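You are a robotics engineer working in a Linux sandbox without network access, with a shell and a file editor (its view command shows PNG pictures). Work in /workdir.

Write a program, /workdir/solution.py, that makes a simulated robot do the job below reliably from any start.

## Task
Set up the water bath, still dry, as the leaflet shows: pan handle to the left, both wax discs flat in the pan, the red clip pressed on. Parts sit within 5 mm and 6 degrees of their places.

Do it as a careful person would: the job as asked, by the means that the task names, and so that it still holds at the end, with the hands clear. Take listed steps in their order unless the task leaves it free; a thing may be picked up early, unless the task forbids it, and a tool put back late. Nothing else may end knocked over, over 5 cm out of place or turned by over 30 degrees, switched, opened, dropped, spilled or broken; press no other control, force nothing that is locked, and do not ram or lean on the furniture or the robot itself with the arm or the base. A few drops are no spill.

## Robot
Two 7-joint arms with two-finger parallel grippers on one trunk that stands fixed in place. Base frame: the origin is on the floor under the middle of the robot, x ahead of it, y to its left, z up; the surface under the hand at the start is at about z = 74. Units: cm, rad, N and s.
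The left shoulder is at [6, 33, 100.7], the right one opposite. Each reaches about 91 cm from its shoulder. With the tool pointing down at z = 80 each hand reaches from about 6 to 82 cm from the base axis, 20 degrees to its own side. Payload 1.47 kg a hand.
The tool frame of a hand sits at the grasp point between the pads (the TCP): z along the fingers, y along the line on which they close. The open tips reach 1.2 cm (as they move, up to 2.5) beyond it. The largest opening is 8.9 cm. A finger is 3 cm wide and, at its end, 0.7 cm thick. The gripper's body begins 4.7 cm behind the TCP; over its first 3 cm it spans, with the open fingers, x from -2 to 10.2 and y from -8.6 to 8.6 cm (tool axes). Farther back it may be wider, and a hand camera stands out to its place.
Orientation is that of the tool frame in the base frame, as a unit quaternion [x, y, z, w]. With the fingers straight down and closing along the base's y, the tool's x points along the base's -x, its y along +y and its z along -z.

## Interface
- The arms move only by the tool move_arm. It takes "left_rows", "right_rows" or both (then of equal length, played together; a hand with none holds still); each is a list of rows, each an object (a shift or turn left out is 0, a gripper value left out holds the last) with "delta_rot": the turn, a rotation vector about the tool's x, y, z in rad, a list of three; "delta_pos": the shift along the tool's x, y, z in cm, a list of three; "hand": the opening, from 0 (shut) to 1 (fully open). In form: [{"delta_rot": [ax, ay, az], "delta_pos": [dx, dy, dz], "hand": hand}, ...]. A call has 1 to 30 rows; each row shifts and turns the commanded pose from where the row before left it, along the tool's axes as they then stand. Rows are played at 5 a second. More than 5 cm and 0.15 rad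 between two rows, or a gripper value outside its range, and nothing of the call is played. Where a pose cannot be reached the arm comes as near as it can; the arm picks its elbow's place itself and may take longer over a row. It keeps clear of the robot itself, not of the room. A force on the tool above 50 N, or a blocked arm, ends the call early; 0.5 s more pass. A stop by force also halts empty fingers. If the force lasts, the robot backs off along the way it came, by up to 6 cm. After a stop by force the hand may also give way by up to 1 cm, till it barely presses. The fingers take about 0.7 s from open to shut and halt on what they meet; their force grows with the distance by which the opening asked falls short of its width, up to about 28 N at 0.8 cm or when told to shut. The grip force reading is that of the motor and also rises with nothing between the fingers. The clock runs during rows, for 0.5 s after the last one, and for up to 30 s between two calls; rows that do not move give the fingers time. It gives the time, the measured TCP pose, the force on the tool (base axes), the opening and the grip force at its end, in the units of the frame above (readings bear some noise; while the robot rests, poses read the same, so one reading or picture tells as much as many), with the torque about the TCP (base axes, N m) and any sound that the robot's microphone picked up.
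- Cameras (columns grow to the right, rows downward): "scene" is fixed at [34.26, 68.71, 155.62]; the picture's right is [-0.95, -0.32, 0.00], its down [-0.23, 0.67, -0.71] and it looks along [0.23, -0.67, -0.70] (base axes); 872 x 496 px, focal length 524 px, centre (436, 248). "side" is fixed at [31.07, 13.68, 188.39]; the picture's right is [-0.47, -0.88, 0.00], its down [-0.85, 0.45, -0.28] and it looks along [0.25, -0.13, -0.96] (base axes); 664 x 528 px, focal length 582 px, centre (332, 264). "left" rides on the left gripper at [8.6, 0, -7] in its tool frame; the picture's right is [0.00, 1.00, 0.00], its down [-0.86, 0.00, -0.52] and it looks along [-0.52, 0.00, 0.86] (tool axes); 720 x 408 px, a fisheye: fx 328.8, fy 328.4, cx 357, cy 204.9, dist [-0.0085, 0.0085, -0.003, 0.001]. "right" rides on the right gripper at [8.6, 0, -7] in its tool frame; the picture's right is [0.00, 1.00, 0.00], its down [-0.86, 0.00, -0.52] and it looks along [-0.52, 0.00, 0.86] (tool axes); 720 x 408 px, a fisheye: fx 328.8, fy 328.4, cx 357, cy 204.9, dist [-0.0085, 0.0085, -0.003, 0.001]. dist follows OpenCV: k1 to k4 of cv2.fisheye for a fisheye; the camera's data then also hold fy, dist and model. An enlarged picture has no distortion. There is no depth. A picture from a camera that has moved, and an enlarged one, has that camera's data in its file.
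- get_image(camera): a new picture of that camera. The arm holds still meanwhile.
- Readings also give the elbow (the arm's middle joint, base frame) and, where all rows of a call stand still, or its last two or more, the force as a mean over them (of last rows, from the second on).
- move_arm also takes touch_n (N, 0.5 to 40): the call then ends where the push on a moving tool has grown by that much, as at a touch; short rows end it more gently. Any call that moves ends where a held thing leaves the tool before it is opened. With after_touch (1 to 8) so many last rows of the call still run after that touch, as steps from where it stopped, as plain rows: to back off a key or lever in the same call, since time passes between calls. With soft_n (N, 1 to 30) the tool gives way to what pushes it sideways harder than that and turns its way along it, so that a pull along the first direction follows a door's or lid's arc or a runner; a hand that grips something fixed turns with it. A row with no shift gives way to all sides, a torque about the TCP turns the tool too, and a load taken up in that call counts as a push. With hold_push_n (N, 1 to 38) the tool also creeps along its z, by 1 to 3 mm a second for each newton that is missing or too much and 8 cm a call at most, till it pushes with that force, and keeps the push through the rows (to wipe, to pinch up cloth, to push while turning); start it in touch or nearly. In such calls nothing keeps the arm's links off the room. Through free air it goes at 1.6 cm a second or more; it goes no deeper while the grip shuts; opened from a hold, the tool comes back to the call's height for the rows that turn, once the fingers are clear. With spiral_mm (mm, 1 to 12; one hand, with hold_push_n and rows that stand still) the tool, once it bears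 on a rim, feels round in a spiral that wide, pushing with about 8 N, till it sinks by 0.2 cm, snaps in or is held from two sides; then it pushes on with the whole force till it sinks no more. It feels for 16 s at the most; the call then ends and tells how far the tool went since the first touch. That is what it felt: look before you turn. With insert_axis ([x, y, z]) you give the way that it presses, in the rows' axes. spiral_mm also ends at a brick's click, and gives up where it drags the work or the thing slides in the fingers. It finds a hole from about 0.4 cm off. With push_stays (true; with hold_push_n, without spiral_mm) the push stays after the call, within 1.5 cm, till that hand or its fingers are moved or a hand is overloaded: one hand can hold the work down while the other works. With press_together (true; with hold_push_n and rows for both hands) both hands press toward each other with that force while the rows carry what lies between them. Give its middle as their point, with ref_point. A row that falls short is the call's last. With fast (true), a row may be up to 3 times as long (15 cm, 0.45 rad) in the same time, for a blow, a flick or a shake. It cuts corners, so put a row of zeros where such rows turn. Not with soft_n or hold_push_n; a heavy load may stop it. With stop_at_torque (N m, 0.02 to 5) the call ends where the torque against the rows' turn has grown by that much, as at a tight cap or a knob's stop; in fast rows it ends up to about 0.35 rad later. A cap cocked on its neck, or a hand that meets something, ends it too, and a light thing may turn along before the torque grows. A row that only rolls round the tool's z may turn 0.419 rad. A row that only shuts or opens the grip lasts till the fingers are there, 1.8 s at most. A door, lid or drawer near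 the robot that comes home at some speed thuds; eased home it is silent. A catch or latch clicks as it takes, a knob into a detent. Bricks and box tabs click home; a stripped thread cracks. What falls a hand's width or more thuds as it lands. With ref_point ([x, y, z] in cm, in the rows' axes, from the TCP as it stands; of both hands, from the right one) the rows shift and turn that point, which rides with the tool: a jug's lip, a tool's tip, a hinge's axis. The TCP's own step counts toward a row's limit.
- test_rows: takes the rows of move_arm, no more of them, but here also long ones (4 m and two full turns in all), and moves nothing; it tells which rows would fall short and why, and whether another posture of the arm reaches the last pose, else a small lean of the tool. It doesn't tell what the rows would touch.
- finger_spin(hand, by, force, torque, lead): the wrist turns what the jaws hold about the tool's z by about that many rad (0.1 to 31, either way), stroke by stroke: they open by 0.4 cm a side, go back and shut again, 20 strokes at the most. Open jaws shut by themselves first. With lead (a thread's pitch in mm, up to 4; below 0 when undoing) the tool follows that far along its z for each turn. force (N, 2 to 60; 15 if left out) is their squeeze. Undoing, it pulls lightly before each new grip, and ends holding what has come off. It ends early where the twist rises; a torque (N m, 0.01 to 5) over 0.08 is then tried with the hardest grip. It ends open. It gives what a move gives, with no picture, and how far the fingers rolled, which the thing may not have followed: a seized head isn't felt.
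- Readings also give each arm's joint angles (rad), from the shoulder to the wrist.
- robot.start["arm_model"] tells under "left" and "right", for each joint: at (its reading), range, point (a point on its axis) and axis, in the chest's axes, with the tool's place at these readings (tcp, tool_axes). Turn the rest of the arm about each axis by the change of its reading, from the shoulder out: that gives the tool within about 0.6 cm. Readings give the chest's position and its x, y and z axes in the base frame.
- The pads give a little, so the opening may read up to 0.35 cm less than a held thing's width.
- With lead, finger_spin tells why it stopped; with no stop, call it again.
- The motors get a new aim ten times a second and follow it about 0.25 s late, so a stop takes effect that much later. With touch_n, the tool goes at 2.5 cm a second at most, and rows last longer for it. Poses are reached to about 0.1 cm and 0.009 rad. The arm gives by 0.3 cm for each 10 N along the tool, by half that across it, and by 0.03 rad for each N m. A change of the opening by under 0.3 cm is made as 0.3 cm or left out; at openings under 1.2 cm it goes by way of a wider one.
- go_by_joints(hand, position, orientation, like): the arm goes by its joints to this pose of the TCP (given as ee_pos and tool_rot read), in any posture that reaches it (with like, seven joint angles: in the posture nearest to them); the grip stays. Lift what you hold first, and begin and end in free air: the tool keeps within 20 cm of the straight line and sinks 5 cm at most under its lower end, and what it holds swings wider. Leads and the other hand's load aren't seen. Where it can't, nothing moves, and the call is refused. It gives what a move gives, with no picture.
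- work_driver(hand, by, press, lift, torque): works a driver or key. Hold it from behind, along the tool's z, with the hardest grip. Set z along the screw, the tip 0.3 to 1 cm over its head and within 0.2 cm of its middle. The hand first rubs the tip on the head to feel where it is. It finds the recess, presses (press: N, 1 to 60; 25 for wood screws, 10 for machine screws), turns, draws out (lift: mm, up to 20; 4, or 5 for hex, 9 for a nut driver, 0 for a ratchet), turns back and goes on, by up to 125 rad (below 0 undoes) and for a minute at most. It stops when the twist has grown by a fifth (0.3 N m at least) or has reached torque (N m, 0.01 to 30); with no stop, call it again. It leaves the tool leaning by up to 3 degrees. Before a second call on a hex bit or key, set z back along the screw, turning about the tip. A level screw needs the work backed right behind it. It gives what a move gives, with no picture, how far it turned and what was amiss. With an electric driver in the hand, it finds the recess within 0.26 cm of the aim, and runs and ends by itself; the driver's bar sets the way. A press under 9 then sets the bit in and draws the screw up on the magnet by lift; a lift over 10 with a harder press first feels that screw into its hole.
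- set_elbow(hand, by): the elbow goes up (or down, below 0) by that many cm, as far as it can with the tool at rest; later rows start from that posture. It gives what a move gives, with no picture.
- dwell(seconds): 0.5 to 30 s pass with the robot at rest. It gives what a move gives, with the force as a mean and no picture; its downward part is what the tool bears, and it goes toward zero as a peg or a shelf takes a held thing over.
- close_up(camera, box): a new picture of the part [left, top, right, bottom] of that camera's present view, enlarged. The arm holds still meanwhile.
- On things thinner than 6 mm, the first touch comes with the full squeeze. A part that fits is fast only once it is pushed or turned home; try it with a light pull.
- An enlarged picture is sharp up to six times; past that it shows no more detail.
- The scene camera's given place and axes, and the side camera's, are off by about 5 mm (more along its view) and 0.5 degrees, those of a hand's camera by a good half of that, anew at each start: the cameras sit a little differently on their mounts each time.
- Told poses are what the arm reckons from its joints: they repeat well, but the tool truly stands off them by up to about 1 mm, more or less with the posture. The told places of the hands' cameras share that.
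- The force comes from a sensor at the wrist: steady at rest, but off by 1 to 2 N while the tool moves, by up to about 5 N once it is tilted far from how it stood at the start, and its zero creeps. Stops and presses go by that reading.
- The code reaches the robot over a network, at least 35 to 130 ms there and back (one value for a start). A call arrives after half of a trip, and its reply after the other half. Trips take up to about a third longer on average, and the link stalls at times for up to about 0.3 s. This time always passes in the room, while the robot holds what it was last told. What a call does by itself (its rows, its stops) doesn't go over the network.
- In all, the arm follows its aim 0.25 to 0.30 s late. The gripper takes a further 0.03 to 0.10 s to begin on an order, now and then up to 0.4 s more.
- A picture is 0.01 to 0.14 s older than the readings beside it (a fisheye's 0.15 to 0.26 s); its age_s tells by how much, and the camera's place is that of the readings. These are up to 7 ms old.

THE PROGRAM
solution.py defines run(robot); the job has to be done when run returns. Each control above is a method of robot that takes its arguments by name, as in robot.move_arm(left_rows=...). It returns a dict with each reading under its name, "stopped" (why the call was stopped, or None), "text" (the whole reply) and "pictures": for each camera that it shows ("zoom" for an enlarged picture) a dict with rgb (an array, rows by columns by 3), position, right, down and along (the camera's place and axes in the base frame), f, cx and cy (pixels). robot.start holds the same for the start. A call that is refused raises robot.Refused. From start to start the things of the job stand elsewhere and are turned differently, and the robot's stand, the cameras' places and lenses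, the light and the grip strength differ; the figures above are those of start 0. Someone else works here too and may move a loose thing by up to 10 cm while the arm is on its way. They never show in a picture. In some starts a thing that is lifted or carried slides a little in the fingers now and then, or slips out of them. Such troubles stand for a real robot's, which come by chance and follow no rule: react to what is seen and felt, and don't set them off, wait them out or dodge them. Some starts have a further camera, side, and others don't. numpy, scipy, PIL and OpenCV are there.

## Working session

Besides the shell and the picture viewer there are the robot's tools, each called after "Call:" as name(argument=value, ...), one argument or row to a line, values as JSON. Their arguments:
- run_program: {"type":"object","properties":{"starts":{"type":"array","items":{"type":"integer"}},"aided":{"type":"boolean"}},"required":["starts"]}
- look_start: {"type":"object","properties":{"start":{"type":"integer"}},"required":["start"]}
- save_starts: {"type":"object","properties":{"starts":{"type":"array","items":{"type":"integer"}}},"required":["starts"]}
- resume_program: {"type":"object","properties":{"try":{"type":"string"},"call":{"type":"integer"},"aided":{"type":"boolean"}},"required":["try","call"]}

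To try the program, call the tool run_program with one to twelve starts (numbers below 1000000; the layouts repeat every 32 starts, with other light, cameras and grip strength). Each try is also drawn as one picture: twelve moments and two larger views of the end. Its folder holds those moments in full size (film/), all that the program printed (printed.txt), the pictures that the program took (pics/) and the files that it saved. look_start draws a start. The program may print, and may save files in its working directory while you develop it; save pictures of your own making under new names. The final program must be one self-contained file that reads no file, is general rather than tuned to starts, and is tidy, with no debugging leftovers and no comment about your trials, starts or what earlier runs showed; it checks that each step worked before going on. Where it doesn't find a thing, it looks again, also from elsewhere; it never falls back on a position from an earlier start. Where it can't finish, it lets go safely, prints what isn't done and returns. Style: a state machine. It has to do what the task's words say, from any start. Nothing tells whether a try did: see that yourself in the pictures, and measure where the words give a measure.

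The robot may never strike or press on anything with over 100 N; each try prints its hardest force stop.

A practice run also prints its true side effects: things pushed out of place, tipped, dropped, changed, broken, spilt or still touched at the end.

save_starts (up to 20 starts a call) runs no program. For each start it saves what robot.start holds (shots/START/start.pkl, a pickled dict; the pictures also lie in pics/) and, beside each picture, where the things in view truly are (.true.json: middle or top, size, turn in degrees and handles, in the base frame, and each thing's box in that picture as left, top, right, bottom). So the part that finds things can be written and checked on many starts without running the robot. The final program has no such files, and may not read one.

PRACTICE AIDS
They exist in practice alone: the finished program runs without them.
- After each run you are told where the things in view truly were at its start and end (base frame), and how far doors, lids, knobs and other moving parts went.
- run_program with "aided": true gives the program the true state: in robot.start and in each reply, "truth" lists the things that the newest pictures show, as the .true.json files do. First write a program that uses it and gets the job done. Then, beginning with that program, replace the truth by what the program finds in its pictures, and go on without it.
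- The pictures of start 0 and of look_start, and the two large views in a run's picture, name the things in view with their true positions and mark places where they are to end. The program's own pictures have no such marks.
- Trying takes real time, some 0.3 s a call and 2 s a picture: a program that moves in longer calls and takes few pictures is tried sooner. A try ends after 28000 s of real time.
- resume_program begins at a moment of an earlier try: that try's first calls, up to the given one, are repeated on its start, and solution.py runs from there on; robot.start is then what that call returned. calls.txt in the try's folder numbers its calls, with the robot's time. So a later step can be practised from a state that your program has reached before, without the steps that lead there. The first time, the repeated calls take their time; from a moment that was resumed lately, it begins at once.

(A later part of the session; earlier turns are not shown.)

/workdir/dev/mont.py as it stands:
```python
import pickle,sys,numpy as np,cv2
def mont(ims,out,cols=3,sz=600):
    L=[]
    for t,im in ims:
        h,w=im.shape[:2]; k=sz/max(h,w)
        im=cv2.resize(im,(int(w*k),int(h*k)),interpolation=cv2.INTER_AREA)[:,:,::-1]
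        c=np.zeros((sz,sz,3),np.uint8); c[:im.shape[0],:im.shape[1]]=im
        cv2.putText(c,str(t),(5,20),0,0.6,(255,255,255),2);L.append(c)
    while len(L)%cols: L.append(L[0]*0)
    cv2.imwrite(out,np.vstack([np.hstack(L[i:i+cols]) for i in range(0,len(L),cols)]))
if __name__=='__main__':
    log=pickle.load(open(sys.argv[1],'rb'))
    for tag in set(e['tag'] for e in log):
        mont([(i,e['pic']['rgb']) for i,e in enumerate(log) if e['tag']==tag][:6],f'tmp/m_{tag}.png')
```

View /workdir/tmp/m_clip.png

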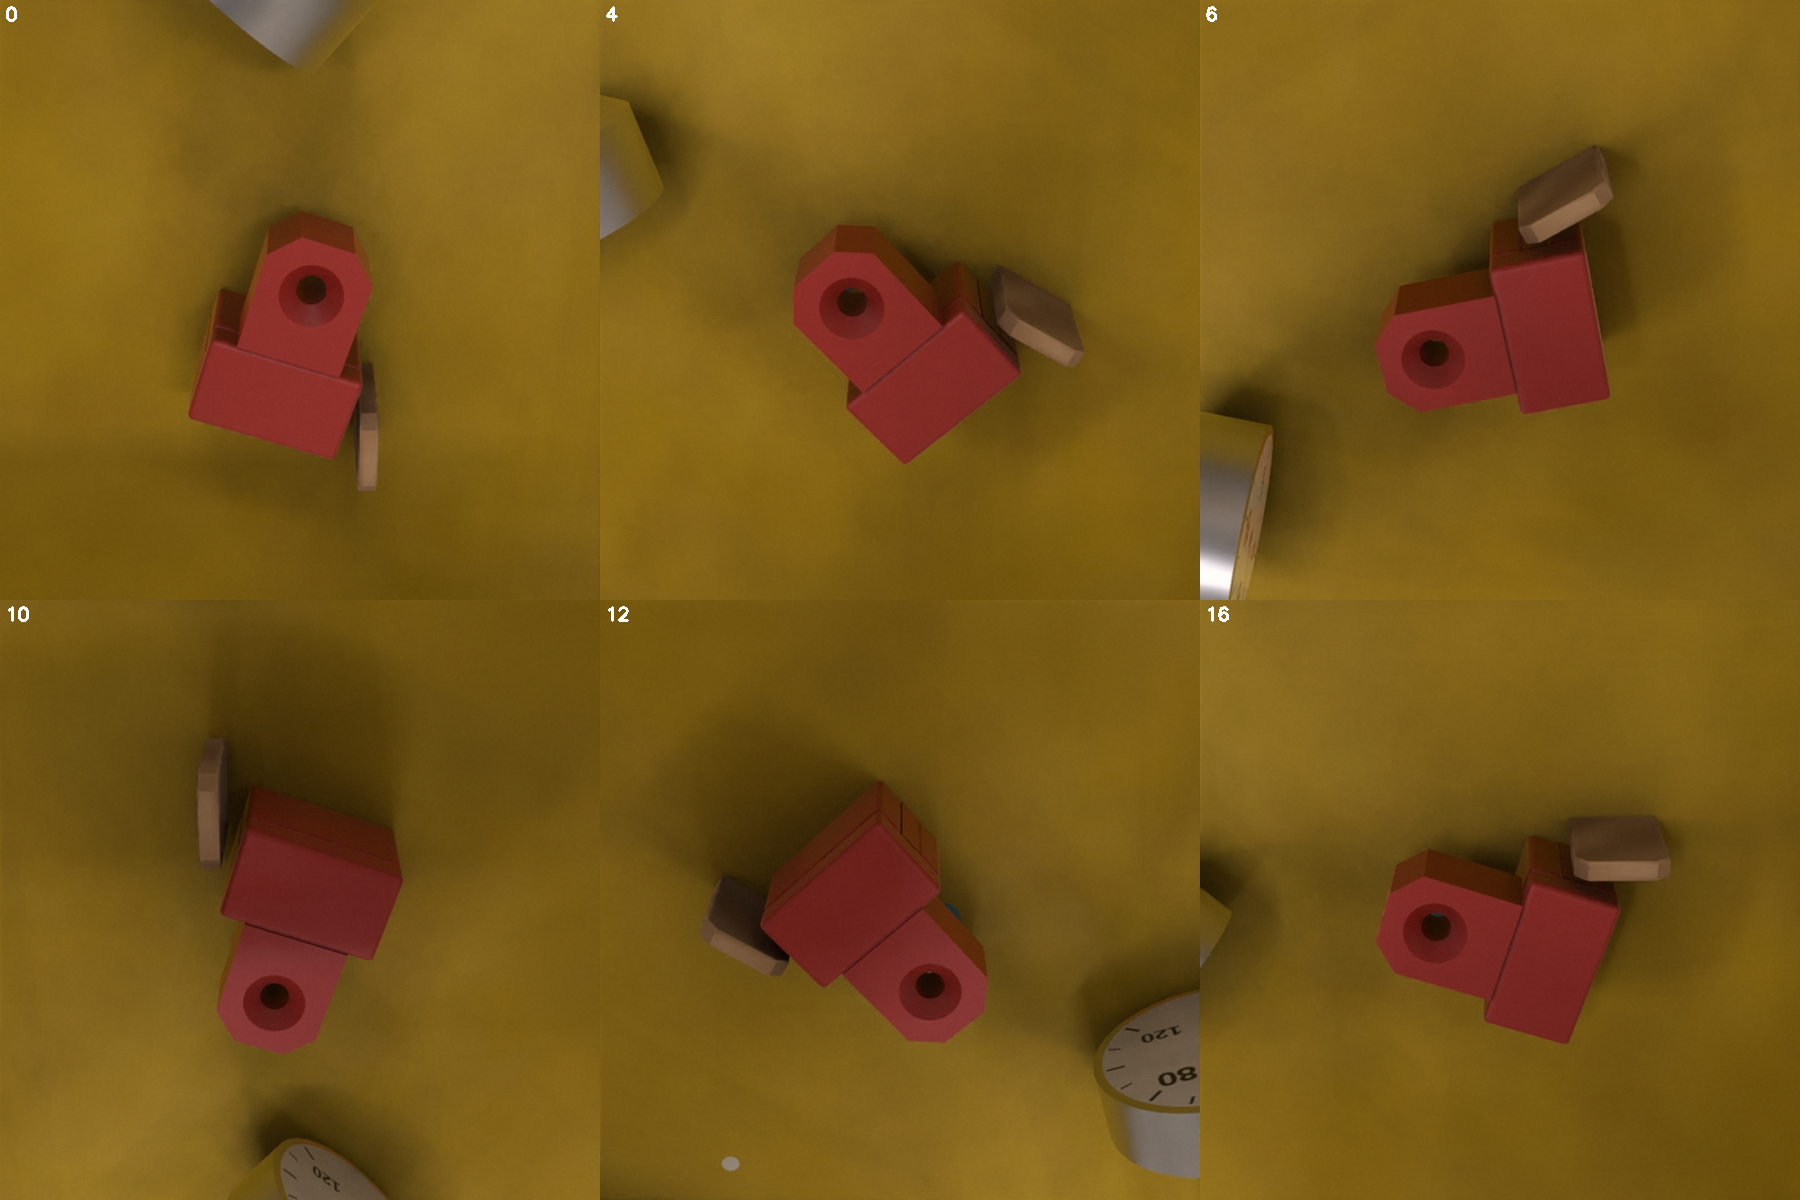

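View /workdir/tmp/m_thermo.png

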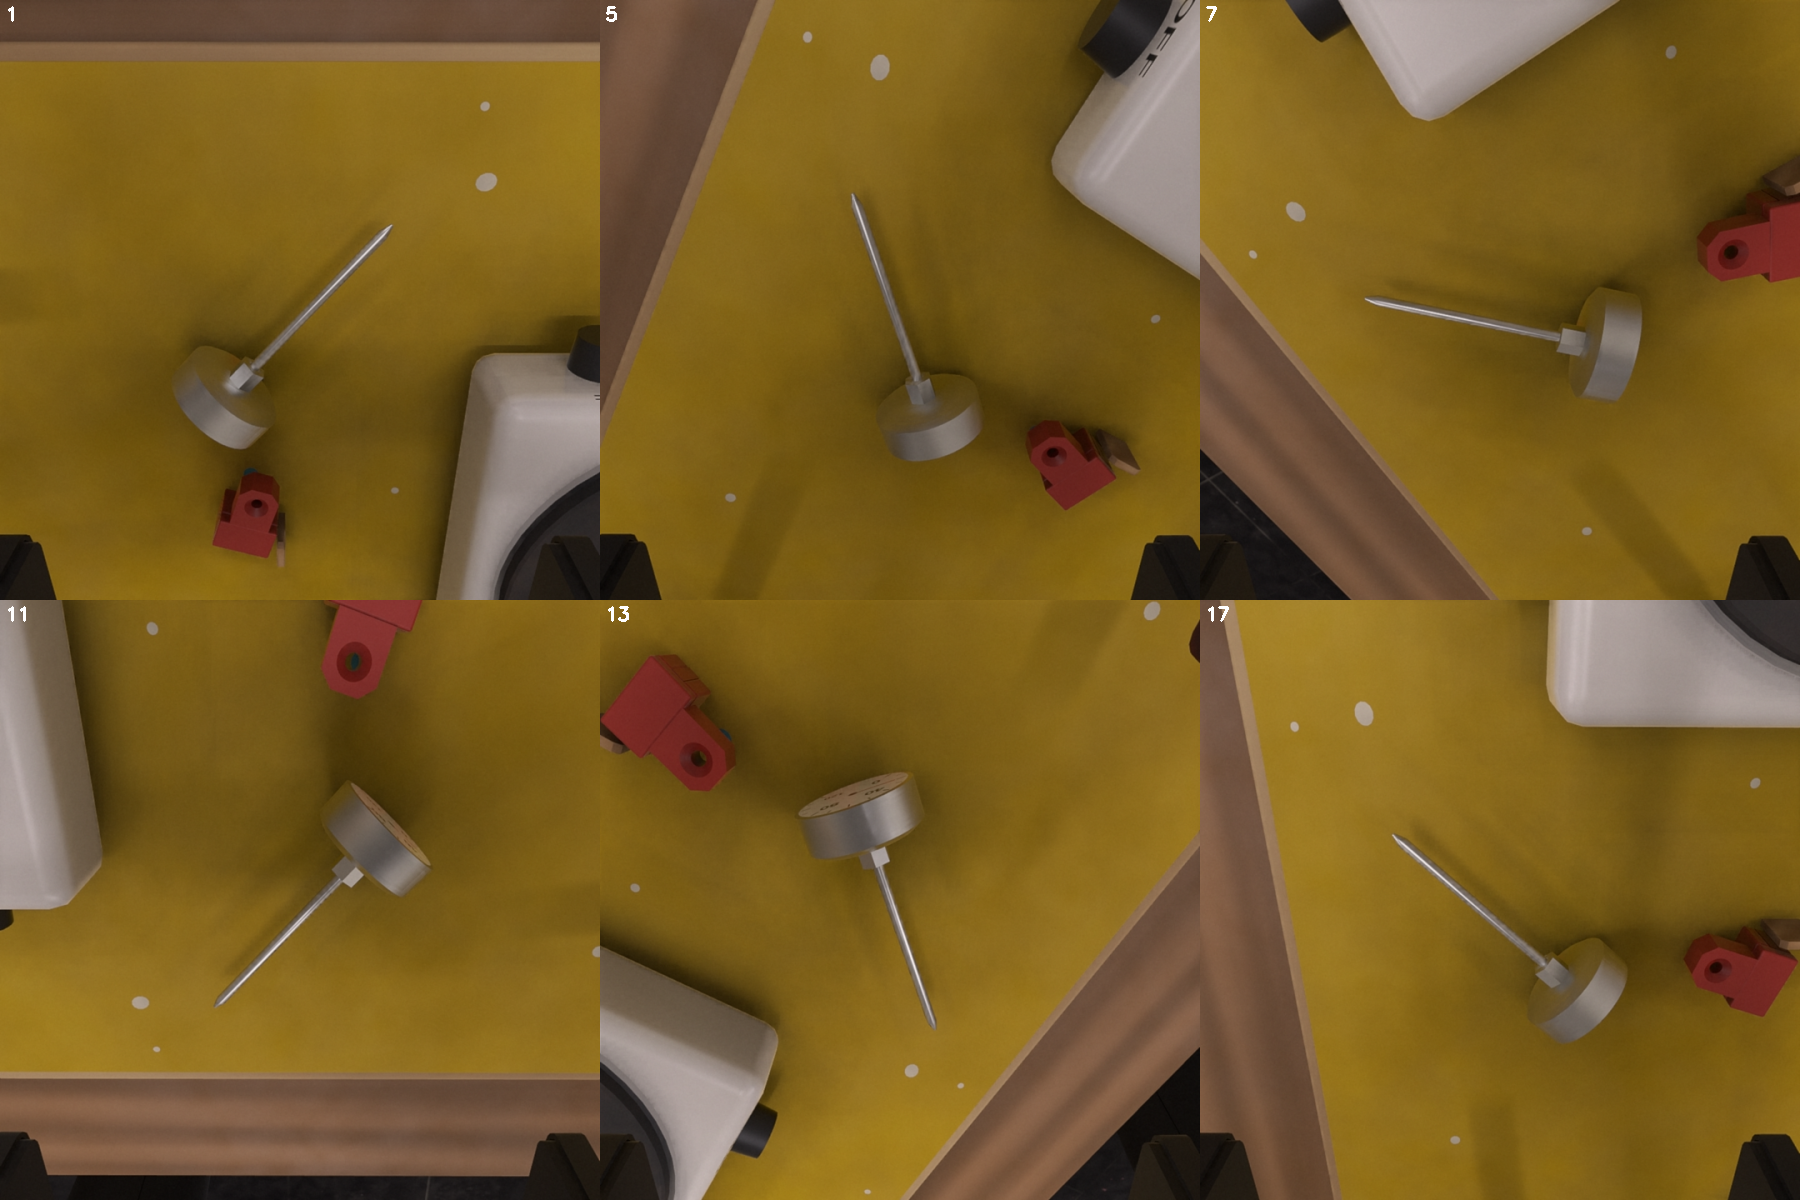

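View /workdir/tmp/m_pan.png

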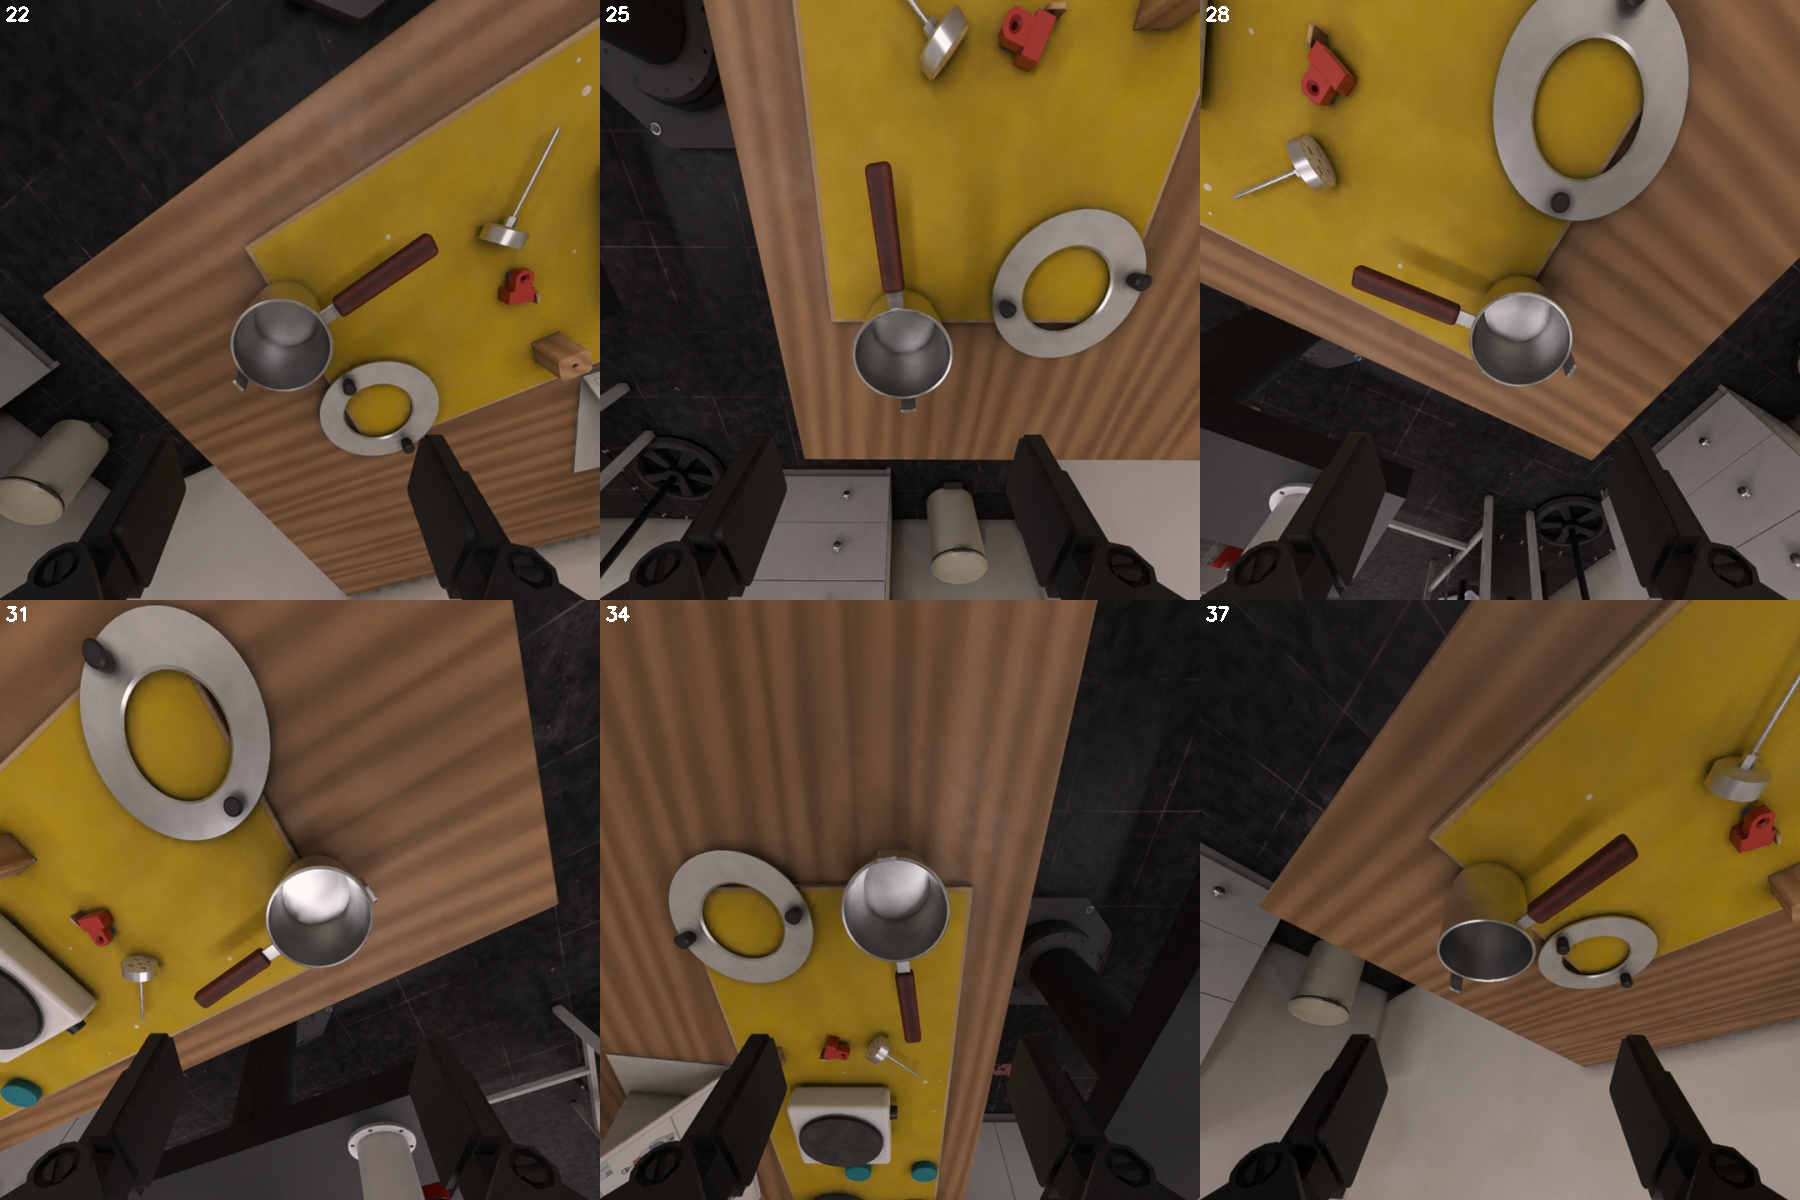

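View /workdir/tmp/m_tab.png

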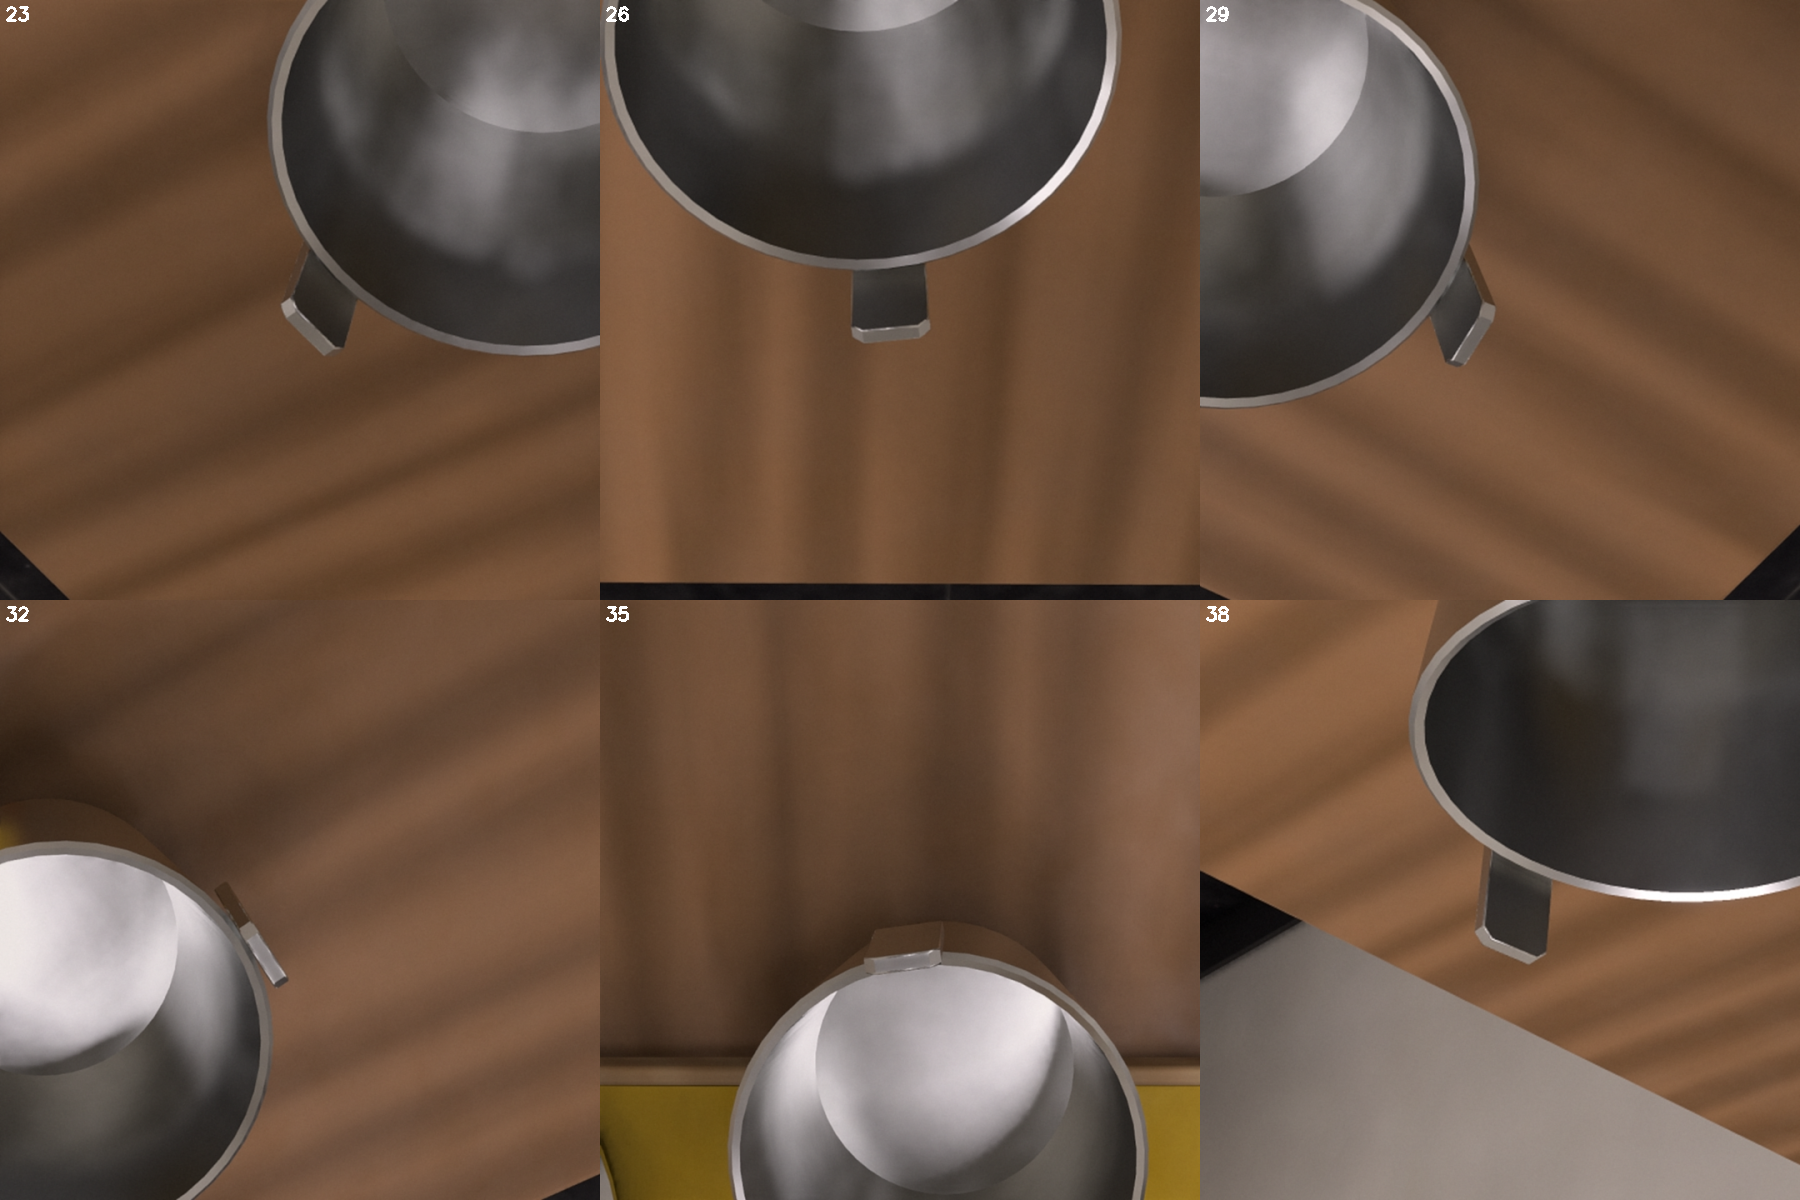

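```bash
cd /workdir; python3 - <<'EOF'
import pickle,sys
sys.path.insert(0,'dev')
from mont import mont
log=pickle.load(open('runs/004_start0/log.pkl','rb'))
print([(i,e['tag']) for i,e in enumerate(log)])
mont([(i,log[i]['pic']['rgb']) for i in (24,39,57,42,58,59)],'tmp/a.png')
EOF
```

```text
[(0, 'clip'), (1, 'thermo'), (2, 'warmer'), (3, 'block'), (4, 'clip'), (5, 'thermo'), (6, 'clip'), (7, 'thermo'), (8, 'warmer'), (9, 'block'), (10, 'clip'), (11, 'thermo'), (12, 'clip'), (13, 'thermo'), (14, 'warmer'), (15, 'block'), (16, 'clip'), (17, 'thermo'), (18, 'clip'), (19, 'thermo'), (20, 'clip'), (21, 'thermo'), (22, 'pan'), (23, 'tab'), (24, 'collar'), (25, 'pan'), (26, 'tab'), (27, 'collar'), (28, 'pan'), (29, 'tab'), (30, 'collar'), (31, 'pan'), (32, 'tab'), (33, 'collar'), (34, 'pan'), (35, 'tab'), (36, 'collar'), (37, 'pan'), (38, 'tab'), (39, 'collar'), (40, 'pan'), (41, 'tab'), (42, 'pot'), (43, 'trivet'), (44, 'disc'), (45, 'warmer'), (46, 'pot'), (47, 'trivet'), (48, 'pot'), (49, 'trivet'), (50, 'disc'), (51, 'pot'), (52, 'trivet'), (53, 'pot'), (54, 'trivet'), (55, 'disc'), (56, 'warmer'), (57, 'pot'), (58, 'trivet'), (59, 'disc'), (60, 'trivet')]
```

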